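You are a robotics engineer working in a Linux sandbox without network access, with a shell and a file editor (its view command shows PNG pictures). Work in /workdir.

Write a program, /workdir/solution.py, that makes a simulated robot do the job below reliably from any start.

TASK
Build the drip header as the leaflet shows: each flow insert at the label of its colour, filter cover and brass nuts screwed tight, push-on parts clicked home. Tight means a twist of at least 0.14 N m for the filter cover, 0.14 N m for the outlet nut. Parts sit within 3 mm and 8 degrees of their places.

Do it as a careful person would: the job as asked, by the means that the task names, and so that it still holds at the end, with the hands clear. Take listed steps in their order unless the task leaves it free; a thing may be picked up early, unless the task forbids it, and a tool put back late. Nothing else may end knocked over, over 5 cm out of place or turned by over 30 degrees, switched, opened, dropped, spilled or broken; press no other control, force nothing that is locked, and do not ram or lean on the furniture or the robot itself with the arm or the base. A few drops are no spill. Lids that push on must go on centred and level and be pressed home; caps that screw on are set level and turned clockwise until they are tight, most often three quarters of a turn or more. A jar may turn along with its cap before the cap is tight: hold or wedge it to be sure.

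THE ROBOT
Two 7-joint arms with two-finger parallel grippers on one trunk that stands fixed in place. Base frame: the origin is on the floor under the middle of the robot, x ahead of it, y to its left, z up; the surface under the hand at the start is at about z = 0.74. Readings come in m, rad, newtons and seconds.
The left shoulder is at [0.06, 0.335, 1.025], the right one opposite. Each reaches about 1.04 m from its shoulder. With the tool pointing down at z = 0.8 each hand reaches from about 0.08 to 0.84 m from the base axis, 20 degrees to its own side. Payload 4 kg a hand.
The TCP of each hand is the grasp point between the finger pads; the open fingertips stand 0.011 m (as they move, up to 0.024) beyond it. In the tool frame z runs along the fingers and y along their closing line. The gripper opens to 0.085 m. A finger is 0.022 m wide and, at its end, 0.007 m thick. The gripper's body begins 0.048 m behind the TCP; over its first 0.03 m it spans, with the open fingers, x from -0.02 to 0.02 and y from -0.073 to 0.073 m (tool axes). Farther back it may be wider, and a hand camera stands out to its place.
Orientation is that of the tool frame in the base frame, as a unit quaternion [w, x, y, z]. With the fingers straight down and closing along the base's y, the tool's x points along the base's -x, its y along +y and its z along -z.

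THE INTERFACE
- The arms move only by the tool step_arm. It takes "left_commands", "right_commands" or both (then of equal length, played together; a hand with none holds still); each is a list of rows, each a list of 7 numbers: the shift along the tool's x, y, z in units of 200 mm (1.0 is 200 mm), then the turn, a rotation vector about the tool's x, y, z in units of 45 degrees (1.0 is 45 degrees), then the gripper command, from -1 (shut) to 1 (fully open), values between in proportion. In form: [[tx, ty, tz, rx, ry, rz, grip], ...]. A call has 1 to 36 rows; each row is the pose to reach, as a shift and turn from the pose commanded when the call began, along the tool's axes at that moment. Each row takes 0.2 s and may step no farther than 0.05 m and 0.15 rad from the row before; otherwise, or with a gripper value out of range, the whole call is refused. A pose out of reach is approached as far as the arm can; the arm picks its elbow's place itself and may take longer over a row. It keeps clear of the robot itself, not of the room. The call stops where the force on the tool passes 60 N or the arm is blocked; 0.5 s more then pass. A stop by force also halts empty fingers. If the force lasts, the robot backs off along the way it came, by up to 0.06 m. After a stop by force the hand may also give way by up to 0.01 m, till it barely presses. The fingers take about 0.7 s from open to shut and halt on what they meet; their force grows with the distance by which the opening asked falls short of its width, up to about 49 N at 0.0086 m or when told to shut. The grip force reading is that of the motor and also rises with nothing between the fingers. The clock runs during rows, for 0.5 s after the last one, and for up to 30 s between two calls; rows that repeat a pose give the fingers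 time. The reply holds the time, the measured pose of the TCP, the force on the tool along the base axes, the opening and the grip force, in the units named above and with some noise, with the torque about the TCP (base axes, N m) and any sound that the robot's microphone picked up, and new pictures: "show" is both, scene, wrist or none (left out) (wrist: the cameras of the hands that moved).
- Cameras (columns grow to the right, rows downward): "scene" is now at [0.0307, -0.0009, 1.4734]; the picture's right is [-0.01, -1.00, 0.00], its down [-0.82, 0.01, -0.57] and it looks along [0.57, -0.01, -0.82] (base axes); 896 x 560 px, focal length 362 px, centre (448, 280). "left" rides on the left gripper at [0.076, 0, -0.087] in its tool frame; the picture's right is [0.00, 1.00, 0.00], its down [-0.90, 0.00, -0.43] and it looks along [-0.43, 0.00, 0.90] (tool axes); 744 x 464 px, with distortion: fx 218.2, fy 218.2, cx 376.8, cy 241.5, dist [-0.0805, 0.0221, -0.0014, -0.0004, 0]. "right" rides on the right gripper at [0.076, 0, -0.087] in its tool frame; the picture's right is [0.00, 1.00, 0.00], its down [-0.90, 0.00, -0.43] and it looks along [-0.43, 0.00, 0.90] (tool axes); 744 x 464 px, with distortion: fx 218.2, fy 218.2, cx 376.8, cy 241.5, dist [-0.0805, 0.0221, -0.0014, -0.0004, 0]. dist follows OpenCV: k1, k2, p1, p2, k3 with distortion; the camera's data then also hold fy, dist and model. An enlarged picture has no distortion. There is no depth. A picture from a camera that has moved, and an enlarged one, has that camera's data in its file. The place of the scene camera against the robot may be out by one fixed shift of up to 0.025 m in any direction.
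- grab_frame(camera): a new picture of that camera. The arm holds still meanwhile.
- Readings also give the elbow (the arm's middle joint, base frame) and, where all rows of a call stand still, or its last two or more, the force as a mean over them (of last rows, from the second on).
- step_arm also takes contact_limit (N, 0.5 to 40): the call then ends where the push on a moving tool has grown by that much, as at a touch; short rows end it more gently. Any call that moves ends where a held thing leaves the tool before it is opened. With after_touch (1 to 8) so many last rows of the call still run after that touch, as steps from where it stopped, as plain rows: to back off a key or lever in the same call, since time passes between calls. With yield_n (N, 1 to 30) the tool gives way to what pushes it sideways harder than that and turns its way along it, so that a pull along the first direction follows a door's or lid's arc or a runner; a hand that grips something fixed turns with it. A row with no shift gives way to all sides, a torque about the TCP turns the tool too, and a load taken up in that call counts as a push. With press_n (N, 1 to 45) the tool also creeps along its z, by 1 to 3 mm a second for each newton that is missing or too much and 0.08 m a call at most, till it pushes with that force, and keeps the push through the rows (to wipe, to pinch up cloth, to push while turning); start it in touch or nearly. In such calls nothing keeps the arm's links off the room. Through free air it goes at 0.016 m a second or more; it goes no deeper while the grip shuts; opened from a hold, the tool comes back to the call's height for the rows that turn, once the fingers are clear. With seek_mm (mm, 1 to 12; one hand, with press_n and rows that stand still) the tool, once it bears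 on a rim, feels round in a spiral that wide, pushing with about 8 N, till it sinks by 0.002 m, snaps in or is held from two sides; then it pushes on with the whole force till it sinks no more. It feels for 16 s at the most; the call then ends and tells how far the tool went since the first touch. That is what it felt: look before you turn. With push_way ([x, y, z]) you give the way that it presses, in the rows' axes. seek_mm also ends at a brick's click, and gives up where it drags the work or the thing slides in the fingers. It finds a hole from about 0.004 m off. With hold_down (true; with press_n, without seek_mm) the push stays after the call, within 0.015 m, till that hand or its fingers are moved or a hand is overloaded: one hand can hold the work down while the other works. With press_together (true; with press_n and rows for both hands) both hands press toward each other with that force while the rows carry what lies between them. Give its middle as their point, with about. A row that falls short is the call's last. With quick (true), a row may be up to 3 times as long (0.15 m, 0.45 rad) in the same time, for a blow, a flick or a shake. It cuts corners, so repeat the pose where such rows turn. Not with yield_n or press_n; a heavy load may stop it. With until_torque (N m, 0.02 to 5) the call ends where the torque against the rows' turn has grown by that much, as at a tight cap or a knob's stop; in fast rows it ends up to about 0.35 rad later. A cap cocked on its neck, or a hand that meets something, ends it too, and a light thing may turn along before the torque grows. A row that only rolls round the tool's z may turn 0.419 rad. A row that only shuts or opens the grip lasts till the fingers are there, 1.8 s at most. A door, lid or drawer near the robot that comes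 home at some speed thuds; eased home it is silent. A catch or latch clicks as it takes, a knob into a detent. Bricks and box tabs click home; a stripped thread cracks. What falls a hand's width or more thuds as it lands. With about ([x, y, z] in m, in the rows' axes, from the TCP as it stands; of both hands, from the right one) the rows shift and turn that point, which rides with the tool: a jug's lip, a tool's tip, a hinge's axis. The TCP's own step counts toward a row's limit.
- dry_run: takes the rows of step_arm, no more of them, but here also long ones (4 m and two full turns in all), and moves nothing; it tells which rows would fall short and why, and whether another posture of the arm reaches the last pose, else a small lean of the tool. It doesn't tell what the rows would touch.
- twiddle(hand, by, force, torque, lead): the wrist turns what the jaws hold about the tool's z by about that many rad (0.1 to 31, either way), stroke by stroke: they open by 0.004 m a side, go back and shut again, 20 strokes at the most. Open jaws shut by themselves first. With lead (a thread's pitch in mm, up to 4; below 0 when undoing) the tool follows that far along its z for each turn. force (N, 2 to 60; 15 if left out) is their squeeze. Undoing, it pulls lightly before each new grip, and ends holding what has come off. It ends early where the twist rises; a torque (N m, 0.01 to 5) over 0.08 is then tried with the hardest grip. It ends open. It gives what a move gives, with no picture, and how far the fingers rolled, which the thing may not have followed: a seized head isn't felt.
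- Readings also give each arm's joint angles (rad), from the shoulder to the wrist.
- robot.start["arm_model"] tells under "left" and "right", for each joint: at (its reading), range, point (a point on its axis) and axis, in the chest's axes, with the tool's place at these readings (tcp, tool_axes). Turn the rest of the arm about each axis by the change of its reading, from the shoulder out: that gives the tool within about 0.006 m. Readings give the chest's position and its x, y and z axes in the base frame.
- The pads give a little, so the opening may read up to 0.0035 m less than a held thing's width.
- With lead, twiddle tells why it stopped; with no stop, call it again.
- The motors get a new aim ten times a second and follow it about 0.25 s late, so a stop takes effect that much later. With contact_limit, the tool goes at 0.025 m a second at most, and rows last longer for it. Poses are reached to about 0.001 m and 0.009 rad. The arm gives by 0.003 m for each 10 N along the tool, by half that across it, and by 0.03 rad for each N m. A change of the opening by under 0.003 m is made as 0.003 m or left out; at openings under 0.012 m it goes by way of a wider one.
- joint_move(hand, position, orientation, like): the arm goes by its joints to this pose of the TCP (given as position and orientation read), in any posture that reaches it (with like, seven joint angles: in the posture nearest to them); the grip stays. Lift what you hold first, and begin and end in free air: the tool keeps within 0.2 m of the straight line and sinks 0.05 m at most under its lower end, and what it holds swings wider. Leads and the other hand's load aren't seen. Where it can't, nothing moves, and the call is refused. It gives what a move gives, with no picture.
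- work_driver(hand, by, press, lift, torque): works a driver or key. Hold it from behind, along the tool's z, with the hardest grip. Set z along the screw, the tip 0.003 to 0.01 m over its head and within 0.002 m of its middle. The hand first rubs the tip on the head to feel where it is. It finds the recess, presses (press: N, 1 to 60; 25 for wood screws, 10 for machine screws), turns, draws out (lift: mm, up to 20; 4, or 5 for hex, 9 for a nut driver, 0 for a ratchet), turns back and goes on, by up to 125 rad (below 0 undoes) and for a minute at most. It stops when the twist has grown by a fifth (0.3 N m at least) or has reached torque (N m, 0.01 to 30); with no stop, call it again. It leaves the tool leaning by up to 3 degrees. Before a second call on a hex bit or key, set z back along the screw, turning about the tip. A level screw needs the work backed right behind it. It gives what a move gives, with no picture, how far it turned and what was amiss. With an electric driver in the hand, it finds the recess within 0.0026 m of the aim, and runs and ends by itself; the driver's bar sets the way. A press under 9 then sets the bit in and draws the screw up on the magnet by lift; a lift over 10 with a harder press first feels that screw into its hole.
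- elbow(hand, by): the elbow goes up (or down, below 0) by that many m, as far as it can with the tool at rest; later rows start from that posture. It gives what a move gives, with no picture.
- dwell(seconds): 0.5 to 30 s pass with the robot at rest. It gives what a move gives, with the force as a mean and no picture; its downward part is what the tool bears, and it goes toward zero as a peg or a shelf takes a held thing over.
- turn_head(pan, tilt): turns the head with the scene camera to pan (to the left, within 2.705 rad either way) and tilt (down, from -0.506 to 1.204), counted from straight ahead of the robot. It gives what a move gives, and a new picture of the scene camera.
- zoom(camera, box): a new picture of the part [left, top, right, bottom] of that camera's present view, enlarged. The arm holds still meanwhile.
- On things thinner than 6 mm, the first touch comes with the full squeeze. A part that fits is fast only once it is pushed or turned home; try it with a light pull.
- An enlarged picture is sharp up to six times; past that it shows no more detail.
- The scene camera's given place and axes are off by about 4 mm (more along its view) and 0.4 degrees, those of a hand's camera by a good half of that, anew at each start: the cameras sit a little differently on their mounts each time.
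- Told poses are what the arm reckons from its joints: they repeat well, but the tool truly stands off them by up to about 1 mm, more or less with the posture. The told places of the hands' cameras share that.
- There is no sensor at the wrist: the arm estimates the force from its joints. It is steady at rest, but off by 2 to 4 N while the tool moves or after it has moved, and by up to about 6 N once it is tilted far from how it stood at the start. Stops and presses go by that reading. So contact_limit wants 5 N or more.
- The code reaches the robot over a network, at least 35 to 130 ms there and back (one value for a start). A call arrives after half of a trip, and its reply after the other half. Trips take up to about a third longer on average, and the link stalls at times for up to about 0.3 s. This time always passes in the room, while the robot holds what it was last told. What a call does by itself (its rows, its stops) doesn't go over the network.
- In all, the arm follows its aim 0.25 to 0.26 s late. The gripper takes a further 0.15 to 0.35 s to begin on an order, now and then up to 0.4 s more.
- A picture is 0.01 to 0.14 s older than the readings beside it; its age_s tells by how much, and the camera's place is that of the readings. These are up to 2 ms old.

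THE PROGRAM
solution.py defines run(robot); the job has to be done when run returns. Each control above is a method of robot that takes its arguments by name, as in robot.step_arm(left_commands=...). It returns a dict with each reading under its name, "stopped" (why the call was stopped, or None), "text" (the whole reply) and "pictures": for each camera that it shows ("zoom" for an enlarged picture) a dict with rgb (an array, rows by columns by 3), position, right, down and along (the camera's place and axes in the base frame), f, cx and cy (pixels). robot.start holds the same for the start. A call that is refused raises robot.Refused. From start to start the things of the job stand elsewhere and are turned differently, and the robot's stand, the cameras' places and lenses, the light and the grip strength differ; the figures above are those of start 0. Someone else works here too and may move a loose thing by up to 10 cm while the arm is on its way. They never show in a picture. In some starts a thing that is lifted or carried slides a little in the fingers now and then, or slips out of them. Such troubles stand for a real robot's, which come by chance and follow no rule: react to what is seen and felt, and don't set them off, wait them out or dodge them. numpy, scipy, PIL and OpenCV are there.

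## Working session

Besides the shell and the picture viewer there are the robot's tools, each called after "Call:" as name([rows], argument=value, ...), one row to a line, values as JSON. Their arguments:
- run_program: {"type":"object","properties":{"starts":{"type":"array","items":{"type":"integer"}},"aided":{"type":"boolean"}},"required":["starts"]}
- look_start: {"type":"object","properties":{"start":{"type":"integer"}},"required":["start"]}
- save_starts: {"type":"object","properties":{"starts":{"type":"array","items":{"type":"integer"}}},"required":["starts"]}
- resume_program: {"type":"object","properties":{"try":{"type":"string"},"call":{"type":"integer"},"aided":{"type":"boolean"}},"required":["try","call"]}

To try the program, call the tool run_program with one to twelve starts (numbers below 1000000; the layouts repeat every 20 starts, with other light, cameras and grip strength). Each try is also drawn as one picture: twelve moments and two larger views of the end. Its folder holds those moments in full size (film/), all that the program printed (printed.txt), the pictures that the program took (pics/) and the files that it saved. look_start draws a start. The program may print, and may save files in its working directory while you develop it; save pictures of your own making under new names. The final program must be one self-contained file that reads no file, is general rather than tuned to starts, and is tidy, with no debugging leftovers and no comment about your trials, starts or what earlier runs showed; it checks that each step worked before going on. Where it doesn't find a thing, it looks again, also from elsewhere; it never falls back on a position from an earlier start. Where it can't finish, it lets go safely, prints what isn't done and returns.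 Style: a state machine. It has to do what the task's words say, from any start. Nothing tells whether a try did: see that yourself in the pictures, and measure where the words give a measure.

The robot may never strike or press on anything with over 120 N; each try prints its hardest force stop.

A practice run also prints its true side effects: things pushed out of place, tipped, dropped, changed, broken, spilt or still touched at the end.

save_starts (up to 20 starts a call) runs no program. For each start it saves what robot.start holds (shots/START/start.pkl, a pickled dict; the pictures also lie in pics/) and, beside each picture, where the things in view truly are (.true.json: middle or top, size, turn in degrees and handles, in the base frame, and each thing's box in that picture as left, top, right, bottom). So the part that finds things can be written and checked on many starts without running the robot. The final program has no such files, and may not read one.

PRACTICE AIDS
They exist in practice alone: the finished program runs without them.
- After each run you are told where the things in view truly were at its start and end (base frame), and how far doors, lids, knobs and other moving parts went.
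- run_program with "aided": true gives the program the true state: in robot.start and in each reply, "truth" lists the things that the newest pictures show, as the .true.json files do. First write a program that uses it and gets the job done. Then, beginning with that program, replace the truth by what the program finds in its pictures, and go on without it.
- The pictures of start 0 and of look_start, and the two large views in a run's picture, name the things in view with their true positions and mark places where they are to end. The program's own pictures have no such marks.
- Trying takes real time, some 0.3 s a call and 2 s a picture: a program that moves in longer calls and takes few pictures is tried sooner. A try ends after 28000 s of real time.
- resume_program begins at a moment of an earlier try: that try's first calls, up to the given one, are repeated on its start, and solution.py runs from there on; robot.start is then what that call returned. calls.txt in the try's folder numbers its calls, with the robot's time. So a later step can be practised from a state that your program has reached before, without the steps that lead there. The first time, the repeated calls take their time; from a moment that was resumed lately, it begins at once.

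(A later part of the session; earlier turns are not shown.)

Call:
run_program(starts=[1,4,6,7,8,9,10,11], aided=true)

```text
start 1: the program ran to its end; ended at 2072 s after 1084 calls; force stops 0; side effects: none; picture: runs/017_start1/film.png
truly, at the start (base frame, m): filter screen middle [0.413, -0.043, 0.773], turned 92.0 degrees; pressure cartridge middle [0.39, 0.034, 0.758], turned 32.0 degrees; blue flow insert middle [0.462, 0.028, 0.756], turned -163.0 degrees; yellow flow insert middle [0.584, 0.252, 0.756], turned -70.0 degrees; green flow insert middle [0.488, -0.023, 0.756], turned 117.0 degrees; orange flow insert middle [0.538, 0.191, 0.762], turned -87.0 degrees; filter cover middle [0.403, 0.145, 0.763], turned -147.0 degrees; cartridge cap middle [0.461, 0.293, 0.757], turned -131.0 degrees; pressure gauge middle [0.588, 0.437, 0.76], turned -171.0 degrees; air vent middle [0.371, 0.264, 0.751], turned 148.0 degrees; valve handwheel middle [0.35, -0.093, 0.748], turned -37.0 degrees; valve handwheel middle [0.557, 0.003, 0.748], turned -34.0 degrees; valve handwheel middle [0.67, -0.323, 0.748], turned -170.0 degrees; valve handwheel middle [0.499, -0.137, 0.748], turned -102.0 degrees; outlet nut middle [0.562, -0.114, 0.754], turned 31.0 degrees; outlet nut middle [0.505, -0.216, 0.754], turned 56.0 degrees
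truly, at the end (base frame, m): filter screen middle [0.721, 0.17, 0.825], turned -162.0 degrees; pressure cartridge middle [0.722, 0.11, 0.808], turned -58.0 degrees; blue flow insert middle [0.624, 0.075, 0.8], turned -73.0 degrees; yellow flow insert middle [0.624, 0.015, 0.8], turned 35.0 degrees; green flow insert middle [0.624, -0.046, 0.8], turned 102.0 degrees; orange flow insert middle [0.624, -0.106, 0.8], turned -72.0 degrees; filter cover middle [0.722, 0.17, 0.828], turned -150.0 degrees; cartridge cap middle [0.722, 0.11, 0.811], turned 151.0 degrees; pressure gauge middle [0.722, -0.015, 0.809], turned -126.0 degrees; air vent middle [0.722, -0.135, 0.811], turned 105.0 degrees; valve handwheel middle [0.676, -0.105, 0.796], turned -173.0 degrees; valve handwheel middle [0.676, 0.075, 0.796], turned -3.0 degrees; valve handwheel middle [0.676, -0.045, 0.796], turned 144.0 degrees; valve handwheel middle [0.676, 0.015, 0.796], turned 154.0 degrees; outlet nut middle [0.624, -0.045, 0.812], turned -179.0 degrees; outlet nut middle [0.624, 0.075, 0.812], turned 28.0 degrees
GRASP: the fingers met something beside the filter cover
The drip header is built.
END real 1519 cpu 123 troubles 1

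start 4: the program ran to its end; ended at 2511 s after 1206 calls; force stops 0; side effects: none; picture: runs/017_start4/film.png
truly, at the start (base frame, m): filter screen middle [0.52, -0.067, 0.773], turned 57.0 degrees; pressure cartridge middle [0.579, -0.189, 0.758], turned 3.0 degrees; blue flow insert middle [0.563, -0.102, 0.756], turned 33.0 degrees; yellow flow insert middle [0.508, 0.024, 0.756], turned 130.0 degrees; green flow insert middle [0.597, -0.071, 0.756], turned -123.0 degrees; orange flow insert middle [0.634, 0.158, 0.746], turned 3.0 degrees; filter cover middle [0.447, 0.23, 0.763], turned 126.0 degrees; cartridge cap middle [0.461, -0.171, 0.757], turned 20.0 degrees; pressure gauge middle [0.734, 0.232, 0.76], turned -20.0 degrees; air vent middle [0.523, 0.212, 0.752], turned 121.0 degrees; valve handwheel middle [0.533, -0.22, 0.748], turned 80.0 degrees; valve handwheel middle [0.473, -0.295, 0.748], turned 158.0 degrees; valve handwheel middle [0.605, -0.117, 0.748], turned 24.0 degrees; valve handwheel middle [0.418, -0.375, 0.748], turned -34.0 degrees; outlet nut middle [0.58, -0.249, 0.754], turned -180.0 degrees; outlet nut middle [0.697, -0.296, 0.754], turned -133.0 degrees
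truly, at the end (base frame, m): filter screen middle [0.772, 0.07, 0.825], turned 117.0 degrees; pressure cartridge middle [0.772, 0.01, 0.808], turned 123.0 degrees; blue flow insert middle [0.674, -0.025, 0.8], turned -43.0 degrees; yellow flow insert middle [0.674, -0.086, 0.8], turned 24.0 degrees; green flow insert middle [0.674, -0.145, 0.8], turned 147.0 degrees; orange flow insert middle [0.674, -0.205, 0.8], turned 135.0 degrees; filter cover middle [0.772, 0.07, 0.828], turned 120.0 degrees; cartridge cap middle [0.772, 0.01, 0.811], turned 165.0 degrees; pressure gauge middle [0.772, -0.115, 0.809], turned -125.0 degrees; air vent middle [0.772, -0.235, 0.811], turned 89.0 degrees; valve handwheel middle [0.726, -0.025, 0.796], turned 170.0 degrees; valve handwheel middle [0.726, -0.145, 0.796], turned 53.0 degrees; valve handwheel middle [0.726, -0.085, 0.796], turned 160.0 degrees; valve handwheel middle [0.726, -0.205, 0.796], turned 72.0 degrees; outlet nut middle [0.674, -0.025, 0.812], turned 62.0 degrees; outlet nut middle [0.674, -0.205, 0.812], turned -121.0 degrees
GRASP: the filter cover is not in the fingers as it should be
PLAN: there is no way to take the filter cover
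PLAN: there is no way to take the filter cover
PLAN: there is no way to take the filter cover
PLAN: there is no way to take the filter cover
PLAN: there is no way to take the filter cover
PLAN: there is no way to take the filter cover
PLAN: the filter cover could not be made out
Not done: filter cover (screw tight), pressure gauge (click home).
END real 1923 cpu 300 troubles 8

start 6: the program ran to its end; ended at 2372 s after 1203 calls; force stops 0; side effects: none; picture: runs/017_start6/film.png
truly, at the start (base frame, m): filter screen middle [0.571, -0.05, 0.773], turned 63.0 degrees; pressure cartridge middle [0.496, 0.053, 0.758], turned 81.0 degrees; blue flow insert middle [0.514, 0.138, 0.756], turned -129.0 degrees; yellow flow insert middle [0.678, 0.247, 0.756], turned 168.0 degrees; green flow insert middle [0.598, 0.007, 0.762], turned -87.0 degrees; orange flow insert middle [0.605, 0.217, 0.756], turned -137.0 degrees; filter cover middle [0.39, 0.246, 0.763], turned -124.0 degrees; cartridge cap middle [0.423, 0.337, 0.757], turned 161.0 degrees; pressure gauge middle [0.816, 0.365, 0.76], turned -170.0 degrees; air vent middle [0.491, 0.308, 0.751], turned -140.0 degrees; valve handwheel middle [0.378, -0.025, 0.748], turned -173.0 degrees; valve handwheel middle [0.712, -0.275, 0.748], turned -162.0 degrees; valve handwheel middle [0.437, -0.044, 0.748], turned 119.0 degrees; valve handwheel middle [0.638, -0.192, 0.748], turned 49.0 degrees; outlet nut middle [0.577, -0.107, 0.754], turned -72.0 degrees; outlet nut middle [0.557, -0.24, 0.754], turned -114.0 degrees
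truly, at the end (base frame, m): filter screen middle [0.773, 0.17, 0.825], turned 93.0 degrees; pressure cartridge middle [0.772, 0.11, 0.808], turned 155.0 degrees; blue flow insert middle [0.674, 0.075, 0.8], turned 172.0 degrees; yellow flow insert middle [0.674, 0.015, 0.8], turned 152.0 degrees; green flow insert middle [0.673, -0.046, 0.8], turned 106.0 degrees; orange flow insert middle [0.674, -0.105, 0.8], turned -92.0 degrees; filter cover middle [0.772, 0.17, 0.829], turned 120.0 degrees; cartridge cap middle [0.772, 0.11, 0.811], turned 136.0 degrees; pressure gauge middle [0.772, -0.015, 0.809], turned 86.0 degrees; air vent middle [0.772, -0.135, 0.811], turned 158.0 degrees; valve handwheel middle [0.726, -0.105, 0.796], turned -53.0 degrees; valve handwheel middle [0.726, -0.045, 0.796], turned -42.0 degrees; valve handwheel middle [0.726, 0.075, 0.796], turned -76.0 degrees; valve handwheel middle [0.726, 0.015, 0.796], turned -11.0 degrees; outlet nut middle [0.674, 0.015, 0.812], turned -134.0 degrees; outlet nut middle [0.674, -0.045, 0.812], turned 14.0 degrees
BRING: the left arm was stopped: stopped in row 5 (left hand): the arm was blocked; the commanded pose is now 
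RECOVER: the left arm was stopped: stopped in row 5 (left hand): the arm was blocked; the commanded pose is no
RECOVER: the left arm did not reach its pose
PLAN: there is no way to take the filter cover
PLAN: there is no way to take the filter cover
PLAN: there is no way to take the filter cover
PLAN: there is no way to take the filter cover
PLAN: there is no way to take the filter cover
PLAN: there is no way to take the filter cover
PLAN: there is no way to take the filter cover
Not done: filter cover (screw tight), pressure gauge (click home).
END real 1829 cpu 248 troubles 8

start 7: the program ran to its end; ended at 1957 s after 1054 calls; force stops 0; side effects: none; picture: runs/017_start7/film.png
truly, at the start (base frame, m): filter screen middle [0.445, 0.284, 0.773], turned 157.0 degrees; pressure cartridge middle [0.47, 0.029, 0.758], turned 108.0 degrees; blue flow insert middle [0.532, -0.056, 0.756], turned -130.0 degrees; yellow flow insert middle [0.528, 0.166, 0.762], turned -90.0 degrees; green flow insert middle [0.53, -0.022, 0.756], turned -168.0 degrees; orange flow insert middle [0.343, 0.039, 0.756], turned -123.0 degrees; filter cover middle [0.352, 0.22, 0.763], turned 134.0 degrees; cartridge cap middle [0.377, -0.028, 0.757], turned 178.0 degrees; pressure gauge middle [0.687, 0.401, 0.76], turned -15.0 degrees; air vent middle [0.763, 0.233, 0.751], turned 116.0 degrees; valve handwheel middle [0.599, -0.5, 0.748], turned -89.0 degrees; valve handwheel middle [0.383, -0.177, 0.748], turned -45.0 degrees; valve handwheel middle [0.595, -0.448, 0.748], turned -89.0 degrees; valve handwheel middle [0.464, -0.213, 0.748], turned 130.0 degrees; outlet nut middle [0.559, -0.114, 0.754], turned 17.0 degrees; outlet nut middle [0.639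, -0.264, 0.754], turned -42.0 degrees
truly, at the end (base frame, m): filter screen middle [0.722, 0.121, 0.825], turned 97.0 degrees; pressure cartridge middle [0.722, 0.06, 0.808], turned -12.0 degrees; blue flow insert middle [0.624, 0.025, 0.8], turned 156.0 degrees; yellow flow insert middle [0.624, -0.035, 0.8], turned -180.0 degrees; green flow insert middle [0.624, -0.095, 0.8], turned 135.0 degrees; orange flow insert middle [0.624, -0.155, 0.8], turned -168.0 degrees; filter cover middle [0.722, 0.12, 0.828], turned 134.0 degrees; cartridge cap middle [0.722, 0.06, 0.811], turned 120.0 degrees; pressure gauge middle [0.722, -0.065, 0.809], turned -14.0 degrees; air vent middle [0.722, -0.185, 0.811], turned 105.0 degrees; valve handwheel middle [0.676, -0.035, 0.796], turned 136.0 degrees; valve handwheel middle [0.676, -0.155, 0.796], turned -31.0 degrees; valve handwheel middle [0.676, -0.095, 0.796], turned 0.0 degrees; valve handwheel middle [0.676, 0.025, 0.796], turned -50.0 degrees; outlet nut middle [0.624, -0.155, 0.812], turned 179.0 degrees; outlet nut middle [0.624, -0.095, 0.812], turned 179.0 degrees
GRASP: the filter cover is not in the fingers as it should be
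PLAN: there is no way to take the filter cover
PLAN: there is no way to take the filter cover
PLAN: there is no way to take the filter cover
PLAN: there is no way to take the filter cover
PLAN: there is no way to take the filter cover
PLAN: there is no way to take the filter cover
PLAN: there is no way to take the filter cover
Not done: filter cover (screw tight).
END real 1488 cpu 150 troubles 8

start 8: the program ran to its end; ended at 2032 s after 1051 calls; force stops 0; side effects: none; picture: runs/017_start8/film.png
truly, at the start (base frame, m): filter screen middle [0.491, 0.251, 0.773], turned -103.0 degrees; pressure cartridge middle [0.598, -0.133, 0.758], turned -118.0 degrees; blue flow insert middle [0.618, 0.127, 0.756], turned -175.0 degrees; yellow flow insert middle [0.474, 0.202, 0.756], turned 97.0 degrees; green flow insert middle [0.578, 0.084, 0.762], turned -90.0 degrees; orange flow insert middle [0.658, 0.232, 0.756], turned 14.0 degrees; filter cover middle [0.383, 0.239, 0.763], turned 177.0 degrees; cartridge cap middle [0.385, 0.016, 0.757], turned -156.0 degrees; pressure gauge middle [0.469, 0.135, 0.76], turned -148.0 degrees; air vent middle [0.613, 0.453, 0.751], turned -146.0 degrees; valve handwheel middle [0.532, -0.132, 0.748], turned 15.0 degrees; valve handwheel middle [0.59, -0.412, 0.748], turned 70.0 degrees; valve handwheel middle [0.375, -0.071, 0.748], turned 37.0 degrees; valve handwheel middle [0.482, -0.313, 0.748], turned -141.0 degrees; outlet nut middle [0.54, -0.057, 0.754], turned -106.0 degrees; outlet nut middle [0.641, -0.193, 0.754], turned 162.0 degrees
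truly, at the end (base frame, m): filter screen middle [0.772, 0.17, 0.825], turned 93.0 degrees; pressure cartridge middle [0.772, 0.109, 0.808], turned -58.0 degrees; blue flow insert middle [0.674, 0.075, 0.8], turned -144.0 degrees; yellow flow insert middle [0.674, 0.015, 0.8], turned 81.0 degrees; green flow insert middle [0.674, -0.045, 0.8], turned -135.0 degrees; orange flow insert middle [0.674, -0.105, 0.8], turned 59.0 degrees; filter cover middle [0.772, 0.17, 0.828], turned 134.0 degrees; cartridge cap middle [0.772, 0.11, 0.811], turned 165.0 degrees; pressure gauge middle [0.772, -0.015, 0.809], turned 106.0 degrees; air vent middle [0.772, -0.135, 0.811], turned 118.0 degrees; valve handwheel middle [0.726, 0.075, 0.796], turned 90.0 degrees; valve handwheel middle [0.726, -0.045, 0.796], turned -4.0 degrees; valve handwheel middle [0.726, 0.015, 0.796], turned 174.0 degrees; valve handwheel middle [0.726, -0.105, 0.796], turned 52.0 degrees; outlet nut middle [0.674, 0.075, 0.812], turned 30.0 degrees; outlet nut middle [0.674, 0.015, 0.812], turned 30.0 degrees
PLAN: there is no way to take the brass nut
PLAN: there is no way to take the brass nut
PLAN: there is no way to take the brass nut
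PLAN: there is no way to take the brass nut
PLAN: there is no way to take the brass nut
PLAN: there is no way to take the brass nut
PLAN: there is no way to take the brass nut
PLAN: there is no way to take the brass nut
Not done: brass nut (screw tight).
END real 1525 cpu 163 troubles 8

start 9: the program ran to its end; ended at 2697 s after 1339 calls; force stops 0; side effects: none; picture: runs/017_start9/film.png
truly, at the start (base frame, m): filter screen middle [0.566, -0.132, 0.773], turned 92.0 degrees; pressure cartridge middle [0.605, 0.376, 0.758], turned -133.0 degrees; blue flow insert middle [0.547, 0.092, 0.762], turned -89.0 degrees; yellow flow insert middle [0.469, 0.134, 0.756], turned 134.0 degrees; green flow insert middle [0.548, 0.048, 0.762], turned -89.0 degrees; orange flow insert middle [0.546, 0.136, 0.762], turned -89.0 degrees; filter cover middle [0.463, 0.287, 0.763], turned -21.0 degrees; cartridge cap middle [0.515, -0.016, 0.757], turned 73.0 degrees; pressure gauge middle [0.365, 0.346, 0.76], turned 106.0 degrees; air vent middle [0.369, 0.204, 0.751], turned 137.0 degrees; valve handwheel middle [0.456, 0.068, 0.748], turned 49.0 degrees; valve handwheel middle [0.666, -0.399, 0.748], turned -62.0 degrees; valve handwheel middle [0.374, -0.086, 0.748], turned 105.0 degrees; valve handwheel middle [0.473, -0.312, 0.748], turned 9.0 degrees; outlet nut middle [0.494, -0.136, 0.754], turned -116.0 degrees; outlet nut middle [0.513, -0.217, 0.754], turned 48.0 degrees
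truly, at the end (base frame, m): filter screen middle [0.722, 0.12, 0.825], turned -163.0 degrees; pressure cartridge middle [0.722, 0.06, 0.808], turned 175.0 degrees; blue flow insert middle [0.624, 0.024, 0.8], turned -164.0 degrees; yellow flow insert middle [0.623, -0.035, 0.8], turned 44.0 degrees; green flow insert middle [0.624, -0.095, 0.8], turned 82.0 degrees; orange flow insert middle [0.624, -0.155, 0.8], turned -134.0 degrees; filter cover middle [0.722, 0.12, 0.828], turned 134.0 degrees; cartridge cap middle [0.722, 0.06, 0.811], turned 164.0 degrees; pressure gauge middle [0.722, -0.065, 0.809], turned 1.0 degrees; air vent middle [0.722, -0.185, 0.811], turned 91.0 degrees; valve handwheel middle [0.676, 0.025, 0.796], turned -130.0 degrees; valve handwheel middle [0.676, -0.035, 0.796], turned 162.0 degrees; valve handwheel middle [0.676, -0.155, 0.796], turned -150.0 degrees; valve handwheel middle [0.676, -0.095, 0.796], turned -34.0 degrees; outlet nut middle [0.624, -0.155, 0.812], turned 0.0 degrees; outlet nut middle [0.624, -0.035, 0.812], turned -107.0 degrees
BRING: the part slipped out of the right hand
GRASP: the part slipped out of the right hand
RECOVER: the part slipped out of the right hand
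GRASP: the filter cover is not in the fingers as it should be
PLAN: the filter cover could not be made out
PLAN: the filter cover could not be made out
PLAN: the filter cover could not be made out
Not done: filter cover (screw tight), pressure gauge (click home).
END real 1965 cpu 227 troubles 6

start 10: the program ran to its end; ended at 2194 s after 1182 calls; force stops 0; side effects: none; picture: runs/017_start10/film.png
truly, at the start (base frame, m): filter screen middle [0.411, 0.062, 0.773], turned 51.0 degrees; pressure cartridge middle [0.502, 0.41, 0.758], turned 63.0 degrees; blue flow insert middle [0.455, 0.103, 0.756], turned 85.0 degrees; yellow flow insert middle [0.643, 0.234, 0.756], turned -18.0 degrees; green flow insert middle [0.457, 0.05, 0.756], turned 54.0 degrees; orange flow insert middle [0.565, 0.161, 0.756], turned 141.0 degrees; filter cover middle [0.431, 0.285, 0.763], turned -24.0 degrees; cartridge cap middle [0.331, 0.065, 0.757], turned 174.0 degrees; pressure gauge middle [0.682, 0.375, 0.76], turned 33.0 degrees; air vent middle [0.508, 0.016, 0.751], turned 81.0 degrees; valve handwheel middle [0.453, 0.005, 0.748], turned -125.0 degrees; valve handwheel middle [0.427, -0.381, 0.748], turned 142.0 degrees; valve handwheel middle [0.394, -0.262, 0.748], turned -157.0 degrees; valve handwheel middle [0.521, -0.162, 0.748], turned 107.0 degrees; outlet nut middle [0.544, -0.079, 0.754], turned -68.0 degrees; outlet nut middle [0.467, -0.056, 0.768], turned -80.0 degrees
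truly, at the end (base frame, m): filter screen middle [0.722, 0.17, 0.825], turned 6.0 degrees; pressure cartridge middle [0.722, 0.11, 0.808], turned -132.0 degrees; blue flow insert middle [0.624, 0.075, 0.8], turned 25.0 degrees; yellow flow insert middle [0.624, 0.015, 0.8], turned -32.0 degrees; green flow insert middle [0.624, -0.045, 0.8], turned 55.0 degrees; orange flow insert middle [0.624, -0.106, 0.8], turned -125.0 degrees; filter cover middle [0.722, 0.17, 0.828], turned -134.0 degrees; cartridge cap middle [0.722, 0.11, 0.811], turned 134.0 degrees; pressure gauge middle [0.722, -0.015, 0.809], turned 77.0 degrees; air vent middle [0.722, -0.135, 0.811], turned -106.0 degrees; valve handwheel middle [0.676, 0.075, 0.796], turned 14.0 degrees; valve handwheel middle [0.676, -0.045, 0.796], turned 55.0 degrees; valve handwheel middle [0.676, -0.105, 0.796], turned -76.0 degrees; valve handwheel middle [0.676, 0.015, 0.796], turned -178.0 degrees; outlet nut middle [0.624, 0.015, 0.812], turned 39.0 degrees; outlet nut middle [0.624, 0.075, 0.812], turned -63.0 degrees
GRASP: the part slipped out of the left hand
GRASP: the filter cover is not in the fingers as it should be
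GRASP: the fingers met something beside the filter cover
PLAN: there is no way to take the filter cover
GRASP: the fingers met something beside the filter cover
GRASP: the fingers met something beside the filter cover
GRASP: the filter cover is not in the fingers as it should be
PLAN: there is no way to take the filter cover
GRASP: the fingers met something beside the filter cover
Not done: filter cover (screw tight), pressure gauge (click home).
END real 1642 cpu 178 troubles 9

start 11: the program ran to its end; ended at 1889 s after 1051 calls; force stops 0; side effects: none; picture: runs/017_start11/film.png
truly, at the start (base frame, m): filter screen middle [0.464, 0.021, 0.773], turned 118.0 degrees; pressure cartridge middle [0.468, -0.223, 0.758], turned -66.0 degrees; blue flow insert middle [0.528, 0.078, 0.762], turned -90.0 degrees; yellow flow insert middle [0.399, 0.082, 0.756], turned -66.0 degrees; green flow insert middle [0.573, 0.114, 0.756], turned 85.0 degrees; orange flow insert middle [0.528, 0.122, 0.762], turned -90.0 degrees; filter cover middle [0.408, 0.368, 0.763], turned -95.0 degrees; cartridge cap middle [0.726, 0.338, 0.757], turned 60.0 degrees; pressure gauge middle [0.503, 0.363, 0.76], turned 87.0 degrees; air vent middle [0.35, 0.205, 0.752], turned -167.0 degrees; valve handwheel middle [0.651, -0.351, 0.748], turned -149.0 degrees; valve handwheel middle [0.368, -0.076, 0.748], turned 129.0 degrees; valve handwheel middle [0.462, -0.321, 0.748], turned 129.0 degrees; valve handwheel middle [0.554, -0.031, 0.748], turned 169.0 degrees; outlet nut middle [0.546, -0.093, 0.754], turned -161.0 degrees; outlet nut middle [0.489, -0.112, 0.754], turned -134.0 degrees
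truly, at the end (base frame, m): filter screen middle [0.722, 0.12, 0.825], turned 58.0 degrees; pressure cartridge middle [0.722, 0.06, 0.808], turned 100.0 degrees; blue flow insert middle [0.624, 0.025, 0.8], turned -165.0 degrees; yellow flow insert middle [0.624, -0.035, 0.8], turned -158.0 degrees; green flow insert middle [0.624, -0.096, 0.8], turned 25.0 degrees; orange flow insert middle [0.624, -0.155, 0.8], turned -150.0 degrees; filter cover middle [0.722, 0.12, 0.828], turned 135.0 degrees; cartridge cap middle [0.722, 0.06, 0.811], turned 136.0 degrees; pressure gauge middle [0.722, -0.065, 0.809], turned 102.0 degrees; air vent middle [0.722, -0.185, 0.811], turned 126.0 degrees; valve handwheel middle [0.676, -0.035, 0.796], turned 78.0 degrees; valve handwheel middle [0.676, -0.155, 0.796], turned 142.0 degrees; valve handwheel middle [0.676, -0.095, 0.796], turned -143.0 degrees; valve handwheel middle [0.676, 0.025, 0.796], turned -177.0 degrees; outlet nut middle [0.624, -0.035, 0.812], turned 62.0 degrees; outlet nut middle [0.624, 0.025, 0.812], turned -164.0 degrees
The drip header is built.
END real 1429 cpu 112 troubles 0
```

```bash
cd /workdir && for s in 1 4 6 7 8 9 10 11; do echo "== $s: $(grep ' review ' runs/017_start$s/log.txt | awk '{print $NF}' | tr '\n' ' ')"; grep -n -E '!!|REVIEW|pop' runs/017_start$s/log.txt | cut -c1-150 | head -6; done; grep ' review ' runs/017_start8/log.txt
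```

```text
== 1: 0.89 -0.04 0.83 0.17 0.75 0.73 0.73 0.72 0.86 0.83 0.86 0.88 
267:[1032 1977s] REVIEW
282:[1044 2003s] !! GRASP: the fingers met something beside the filter cover
296:[1083 2066s] REVIEW
298:[1084 2072s] !! The drip header is built.
299:[1084 2072s] !! END real 1519 cpu 123 troubles 1
== 4: 0.87 -0.02 0.7 -0.05 0.71 0.71 0.68 0.7 0.88 0.85 0.86 0.88 
259:[999 1880s] REVIEW
274:[1017 1912s] !! GRASP: the filter cover is not in the fingers as it should be
285:[1040 1976s] !! PLAN: there is no way to take the filter cover
296:[1061 2047s] !! PLAN: there is no way to take the filter cover
307:[1082 2119s] !! PLAN: there is no way to take the filter cover
318:[1103 2191s] !! PLAN: there is no way to take the filter cover
== 6: 0.86 -0.02 0.68 0.01 0.73 0.7 0.69 0.7 0.88 0.85 0.88 0.89 
269:[1054 1952s] REVIEW
284:[1073 1986s] !! BRING: the left arm was stopped: stopped in row 5 (left hand): the arm was blocked; the commanded pose is now the measured one
286:[1075 1988s] !! RECOVER: the left arm was stopped: stopped in row 5 (left hand): the arm was blocked; the commanded pose is now the measured one
297:[1076 1991s] !! RECOVER: the left arm did not reach its pose
305:[1093 2022s] !! PLAN: there is no way to take the filter cover
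317:[1111 2078s] !! PLAN: there is no way to take the filter cover
== 7: 0.87 0.07 0.71 0.35 0.7 0.7 0.66 0.7 0.89 0.84 0.88 0.88 
249:[974 1734s] REVIEW
264:[988 1761s] !! GRASP: the filter cover is not in the fingers as it should be
271:[999 1785s] !! PLAN: there is no way to take the filter cover
278:[1008 1813s] !! PLAN: there is no way to take the filter cover
285:[1017 1839s] !! PLAN: there is no way to take the filter cover
292:[1026 1866s] !! PLAN: there is no way to take the filter cover
== 8: 
246:[986 1839s] !! PLAN: there is no way to take the brass nut
251:[995 1864s] !! PLAN: there is no way to take the brass nut
256:[1004 1890s] !! PLAN: there is no way to take the brass nut
261:[1013 1916s] !! PLAN: there is no way to take the brass nut
266:[1022 1943s] !! PLAN: there is no way to take the brass nut
271:[1031 1968s] !! PLAN: there is no way to take the brass nut
== 9: 0.88 -0.08 0.72 0.03 0.72 0.69 0.66 0.68 0.86 0.83 0.83 0.85 
148:[578 1053s] !! BRING: the part slipped out of the right hand
168:[654 1191s] !! GRASP: the part slipped out of the right hand
170:[655 1192s] !! RECOVER: the part slipped out of the right hand
277:[1064 2040s] REVIEW
292:[1081 2070s] !! GRASP: the filter cover is not in the fingers as it should be
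326:[1140 2226s] !! PLAN: the filter cover could not be made out
== 10: 0.88 -0.21 0.76 -0.06 0.74 0.72 0.67 0.66 0.86 0.82 0.86 0.87 
181:[703 1220s] !! GRASP: the part slipped out of the left hand
263:[1007 1820s] REVIEW
278:[1025 1851s] !! GRASP: the filter cover is not in the fingers as it should be
297:[1058 1925s] !! GRASP: the fingers met something beside the filter cover
302:[1067 1943s] !! PLAN: there is no way to take the filter cover
310:[1081 1976s] !! GRASP: the fingers met something beside the filter cover
== 11: 0.87 -0.24 0.84 0.06 0.77 0.73 0.72 0.71 0.88 0.85 0.87 0.87 
262:[999 1800s] REVIEW
289:[1049 1880s] REVIEW
291:[1051 1889s] !! The drip header is built.
292:[1051 1889s] !! END real 1429 cpu 112 troubles 0
```

```bash
cd /workdir && cat src/d_view.py
```

```text
# ---------------------------------------------------------------- pictures

MAT_RGB = np.array([107.0, 130.0, 115.0])
# For each colour one or more clusters: middle and spread of (ln r/g, ln b/g, ln brightness).
SHADES = {
    MAT: [(-0.17, -0.12, -0.1, 0.03, 0.03, 0.2), (-0.15, -0.11, -0.6, 0.04, 0.04, 0.3)],
    WOOD: [(0.19, -0.36, 0.2, 0.04, 0.06, 0.3), (0.15, -0.4, -0.5, 0.07, 0.1, 0.4)],
    DARK: [(-0.03, 0.01, -0.85, 0.04, 0.05, 0.32)],
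    HOLE: [(-0.04, 0.04, -1.5, 0.05, 0.06, 0.4)],
    DEEP: [(0.42, 0.58, -0.8, 0.1, 0.15, 0.3), (0.55, -1.0, -0.8, 0.2, 0.3, 0.5)],
    WHITE: [(-0.01, -0.04, 0.5, 0.03, 0.045, 0.16), (-0.03, -0.07, -0.05, 0.035, 0.045, 0.25)],
    GLASS: [(-0.05, -0.025, 0.15, 0.03, 0.03, 0.15), (-0.1, -0.06, 0.0, 0.025, 0.025, 0.14)],
    GREY: [(-0.04, -0.03, -0.15, 0.05, 0.06, 0.35)],
    STEEL: [(-0.14, -0.08, -0.3, 0.035, 0.04, 0.25), (-0.02, -0.02, 0.2, 0.05, 0.07, 0.35)],
    BRASS: [(0.2, -0.78, 0.05, 0.06, 0.14, 0.4), (0.35, -1.1, -0.2, 0.1, 0.25, 0.45),
            (0.08, -0.45, 0.6, 0.05, 0.16, 0.15), (0.06, -0.85, -0.45, 0.08, 0.2, 0.35)],
    RED: [(0.93, -0.07, 0.05, 0.16, 0.07, 0.38)],
    PURPLE: [(0.41, 0.65, 0.03, 0.06, 0.1, 0.28)],
    BLUE: [(-0.43, 0.52, 0.05, 0.1, 0.11, 0.38)],
    YELLOW: [(0.13, -1.2, 0.3, 0.05, 0.26, 0.3)],
    GREEN: [(-0.65, -0.44, -0.1, 0.13, 0.09, 0.35)],
    ORANGE: [(0.63, -0.6, 0.3, 0.09, 0.18, 0.35)]}
ANY_COLOUR = -3.0


def shade(rgb):
    """The ratios of red and blue to green and the brightness against the mat's, as logarithms."""
    red, green, blue = np.moveaxis(np.log(rgb + 8.0), -1, 0)
    return np.stack([red - green, blue - green, np.maximum(np.maximum(red, green), blue) - 4.93], -1)


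def likeness(shades, colour):
    """The log likelihood of the shades under this colour."""
    best = None
    for cluster in np.array(SHADES[colour], np.float32):
        misfit = np.square((shades - cluster[:3]) / cluster[3:]) @ np.ones(3, np.float32)
        value = -np.log(cluster[3:].prod() * 16.0) - 5.5 * np.log1p(misfit / 8.0)
        best = value if best is None else np.maximum(best, value)
    return best


def joined(tiles):
    """One picture from equally enlarged tiles that a camera took from one place."""
    middles = np.array([[tile["cx"], tile["cy"]] for tile in tiles])
    corners = np.round(middles.max(axis=0) - middles).astype(int)
    height, width = tiles[0]["rgb"].shape[:2]
    rgb = np.zeros((corners[:, 1].max() + height, corners[:, 0].max() + width, 3), np.uint8)
    for tile, (left, top) in zip(tiles, corners):
        rgb[top:top + height, left:left + width] = tile["rgb"]
    return {**tiles[0], "rgb": rgb, "cx": middles[:, 0].max(), "cy": middles[:, 1].max()}


def camera_frame(picture):
    axes = np.array([picture[k] for k in ("right", "down", "along")], float).T
    return Frame(np.array(picture["position"], float), Rotation.from_matrix(axes).as_matrix())


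class Camera:
    """What is known of one camera: its error on the mount, and how it sees the green mat."""

    def __init__(self):
        self.mount = Frame(np.zeros(3))
        self.mat = MAT_RGB

    def balanced(self, rgb):
        """The picture in the colours that it would have if the mat looked as usual."""
        pixels = rgb[::4, ::4].reshape(-1, 3).astype(np.float32)
        red, blue, light = shade(pixels).T
        green = (red < -0.07) & (red > -0.5) & (red + blue < -0.14) & (blue > -0.35) & (light > -0.7)
        if green.mean() > 0.2:
            self.mat = np.median(pixels[green & (light >= np.median(light[green]))], axis=0)
        return rgb * (MAT_RGB / self.mat).astype(np.float32)


@dataclass(eq=False)
class View:
    """An enlarged picture, the camera's place as it was told, and the hand that is in the way."""
    rgb: np.ndarray
    f: float
    middle: np.ndarray
    told: Frame
    camera: Camera
    hand: list = field(default_factory=list)

    @staticmethod
    def of(picture, camera, hand=()):
        return View(camera.balanced(picture["rgb"]), picture["f"],
                    np.array([picture["cx"], picture["cy"]]) - 0.5, camera_frame(picture), camera, list(hand))

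    def coarse(self, point, grain):
        """The view with pixels of about this size at the point."""
        factor = max(int(round(self.scale(point) * grain)), 1)
        height, width = np.array(self.rgb.shape[:2]) // factor
        rgb = cv2.resize(self.rgb[:height * factor, :width * factor], (int(width), int(height)),
                         interpolation=cv2.INTER_AREA)
        return replace(self, rgb=rgb, f=self.f / factor, middle=(self.middle + 0.5) / factor - 0.5)

    def cut(self, window):
        return replace(self, rgb=self.rgb[window], middle=self.middle - [window[1].start, window[0].start])

    @property
    def size(self):
        return np.array(self.rgb.shape[1::-1])

    @property
    def eye(self):
        return self.told @ self.camera.mount

    def project(self, points):
        local = self.eye.to_local(points)
        return self.middle + self.f * local[..., :2] / np.maximum(local[..., 2:], 0.01)

    def scale(self, points):
        """Pixels to the metre at these points."""
        return self.f / np.maximum(self.eye.to_local(points)[..., 2], 0.01)

    def rays(self, pixels):
        level = (pixels - self.middle) / self.f
        return unit(np.concatenate([level, np.ones_like(level[..., :1])], -1) @ self.eye.axes.T)

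    def on_level(self, pixels, z):
        """Where the pixels' rays meet this height."""
        rays = self.rays(pixels)
        return self.eye.p + rays * (z - self.eye.p[2]) / np.minimum(rays[..., 2:], -0.05)

    def shows(self, pixels, margin=0.0):
        return np.all((pixels >= margin) & (pixels <= self.size - 1 - margin), axis=-1)

    def sample(self, pixels):
        """The colours at rows of pixels."""
        return cv2.remap(self.rgb, pixels.astype(np.float32), None, cv2.INTER_LINEAR,
                         borderMode=cv2.BORDER_REPLICATE)

    def window(self, points, margin=0):
        """The rows and columns of the picture that hold these points."""
        pixels = self.project(points)
        low = np.clip(np.floor(pixels.min(axis=0)) - margin, 0, self.size).astype(int)
        high = np.clip(np.ceil(pixels.max(axis=0)) + margin + 1, 0, self.size).astype(int)
        return np.s_[low[1]:high[1], low[0]:high[0]]

    def pixels(self, window):
        return np.moveaxis(np.mgrid[window][::-1], 0, -1).astype(float)

    def inside(self, corners):
        """Which pixels look at a level convex polygon, or at what stands on it."""
        step = 8
        rows, columns = self.rgb.shape[:2]
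        points = self.on_level(self.pixels(np.s_[0:rows:step, 0:columns:step]) + step / 2.0, corners[0, 2])
        depth = cv2.resize(within(corners, points), None, fx=step, fy=step)
        return depth[:rows, :columns] > 0.005

    def outline(self, solid, window):
        """The depth and colour (-1: none) that a solid gives to a window of the picture."""
        pixels = self.pixels(window)
        depth, face = solid.cast(self.eye.p, self.rays(pixels.reshape(-1, 2)))
        colour = np.where(np.isfinite(depth), solid.shape.colours[face], -1)
        return depth.reshape(pixels.shape[:2]), colour.reshape(pixels.shape[:2])

    def draw(self, solids):
        """The depth and colour (-1: none) that the solids give to the whole picture."""
        depths, colours = np.full(self.size[::-1], np.inf), np.full(self.size[::-1], -1)
        for solid in solids:
            window = self.window(solid.corners)
            if depths[window].size:
                depth, colour = self.outline(solid, window)
                front = depth < depths[window]
                depths[window][front], colours[window][front] = depth[front], colour[front]
        return depths, colours


# ---------------------------------------------------------------- fitting solids to edges

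class Trace:
    """The visible edges of some solids, each point with the picture's edges that cross its normal."""

    def __init__(self, view, solids, others, span, spacing, near=None):
        self.view, origin = view, view.eye.p
        points, tangents, owner = self._edge_points(solids, spacing)
        keep = view.shows(view.project(points), 3.0)
        if near is not None:
            keep &= norm(points - near[0]) < near[1]
        points, tangents, owner = points[keep], tangents[keep], owner[keep]
        side = 0.3 * MM * unit(np.cross(points - origin, tangents))
        both = np.vstack([points + side, points - side]) - origin
        depth, which, face, colour = (
            values.reshape(2, -1) for values in cast([*solids, *others, *view.hand], origin, unit(both)))
        inner, index = np.argmin(np.where(which == owner, depth, np.inf), axis=0), np.arange(len(owner))
        keep = ((depth.min(axis=0) > norm(points - origin) - 4.0 * MM) & (which[inner, index] == owner)
                & ((which[0] != which[1]) | (face[0] != face[1])))
        self.source = np.flatnonzero(keep)
        self.points = points[keep]
        self.pixels = view.project(self.points)
        along = unit(view.project(self.points + 1e-4 * tangents[keep]) - self.pixels)
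        outward = view.project(self.points + side[keep] * (2 * inner[keep, None] - 1)) - self.pixels
        self.normals = along[:, ::-1] * [1.0, -1.0]
        self.normals *= np.sign(dot(self.normals, outward))[:, None]
        self.scale = view.scale(self.points)
        inside, beyond = colour[inner, index][keep], np.maximum(colour[1 - inner, index][keep], MAT)
        self.telling = inside != beyond
        self.offsets = self.strength = np.zeros((0, 1))
        if len(self.points):
            self._measure(along, inside, beyond, int(span * self.scale.mean()) + 6)

    def _edge_points(self, solids, spacing):
        lists = [[np.zeros((0, 3)), np.zeros((0, 3)), np.zeros(0, int)]]
        for k, solid in enumerate(solids):
            if solid.exact:
                points, tangents = solid.shape.edges(solid.frame.to_local(self.view.eye.p), spacing)
                lists.append([solid.frame.to_base(points), tangents @ solid.frame.axes.T,
                              np.full(len(points), k)])
        return [np.concatenate(column) for column in zip(*lists)]

    def _measure(self, along, inside, beyond, reach):
        steps = np.arange(-reach, reach + 1)
        line = self.pixels[:, None] + steps[:, None] * self.normals[:, None]
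        rgb = np.mean([self.view.sample(line + k * along[:, None]) for k in (-1.0, 0.0, 1.0)], axis=0)
        shades, own, other = shade(rgb), np.zeros(line.shape[:2]), np.zeros(line.shape[:2])
        for colour in set(inside) | set(beyond):
            own[inside == colour] = likeness(shades[inside == colour], colour)
            other[beyond == colour] = likeness(shades[beyond == colour], colour)
        within = 1.0 / (1.0 + np.exp(other - own) + np.exp(ANY_COLOUR - own))
        agreement = (within[:, :-6] + within[:, 1:-5]) * (2.0 - within[:, 5:-1] - within[:, 6:]) / 4.0
        slope = norm(rgb[:, 2:] - rgb[:, :-2])
        before, peak, after = slope[:, 1:-3], slope[:, 2:-2], slope[:, 3:-1]
        contrast = peak ** 2 / (peak ** 2 + (6.0 + 0.06 * norm(rgb[:, 3:-3])) ** 2)
        self.strength = (contrast * np.where(self.telling[:, None], 0.1 + 0.9 * agreement, 0.2)
                         * ((peak > before) & (peak >= after) & self.view.shows(line[:, 3:-3])))
        bend = np.minimum(before - 2.0 * peak + after, -1e-6)
        self.offsets = steps[3:-3] + np.clip(0.5 * (before - after) / bend, -0.5, 0.5)

    def rates(self, twists, about):
        """How fast each point moves along its normal, in pixels, with each twist (shift, turn)."""
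        motion = twists[:, None, :3] + np.cross(twists[:, None, 3:], self.points - about)
        return dot(self.view.project(self.points + 1e-3 * motion) - self.pixels, self.normals).T * 1e3

    def pull(self, moved, width):
        """Where the picture's edges near the moved points lie, and how firmly each point is held."""
        width = np.maximum(width * self.scale, 0.8)[:, None]
        weights = self.strength * np.exp(-0.5 * ((self.offsets - moved[:, None]) / width) ** 2)
        total = weights.sum(axis=1)
        return dot(weights, self.offsets) / (total + 1e-9), np.minimum(total, 1.0)


def freedom(shifts=(), turns=()):
    """Twists from the shifts (m) and turns (rad) that are to be expected."""
    return np.array([[*v, 0.0, 0.0, 0.0] for v in shifts] + [[0.0, 0.0, 0.0, *v] for v in turns]
                    ).reshape(-1, 6)


def fit(solids, frame, twists, views, others=(), span=3.0 * MM, near=None, mount=freedom(),
        spacing=1.5 * MM, rough=0.25 * MM):
    """Moves a body of solids by the twists until its edges lie on those of the pictures.

    Twists in `mount` also move the views' camera on its mount. Gives the body's new frame and
    the share of its edges that was found.
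    """
    camera, count = views[0].camera, len(twists)
    x = np.zeros(count + len(mount))
    about = near[0] if near else frame.to_base(np.mean([solid.ball[0] for solid in solids], axis=0))
    start, first_mount, found = frame, camera.mount, 0.0
    for reach in np.maximum([span, span / 3.0, MM], 2.5 * rough):
        placed = [solid.carried(frame) for solid in solids]
        traces = [Trace(view, placed, others, reach, spacing, near) for view in views]
        traces = [trace for trace in traces if len(trace.points)]
        if sum(trace.telling.sum() for trace in traces) < 10:
            return start, 0.0
        rates = np.vstack([np.hstack([
            trace.rates(twists, about),
            -trace.rates((mount.reshape(-1, 3) @ trace.view.eye.axes.T).reshape(-1, 6),
                         trace.view.eye.p)]) for trace in traces])
        splits, step = np.cumsum([len(trace.points) for trace in traces])[:-1], np.zeros_like(x)
        for width in np.geomspace(reach / 2.0, rough, 10):
            target, hold = np.hstack([trace.pull(moved, width) for trace, moved
                                      in zip(traces, np.split(rates @ step, splits))])
            weighted = rates.T * hold / (1.5 + (width * traces[0].scale.mean()) ** 2)
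            step = np.linalg.solve(weighted @ rates + np.eye(len(x)), weighted @ target - x)
        x += step
        move, slip = x[:count] @ twists, x[count:] @ mount
        frame = start.turned(move[3:], about).shifted(move[:3])
        camera.mount = first_mount @ Frame(slip[:3], turn(slip[3:]))
        found = np.mean(hold[np.concatenate([trace.telling for trace in traces])] > 0.25)
    return frame, found
```

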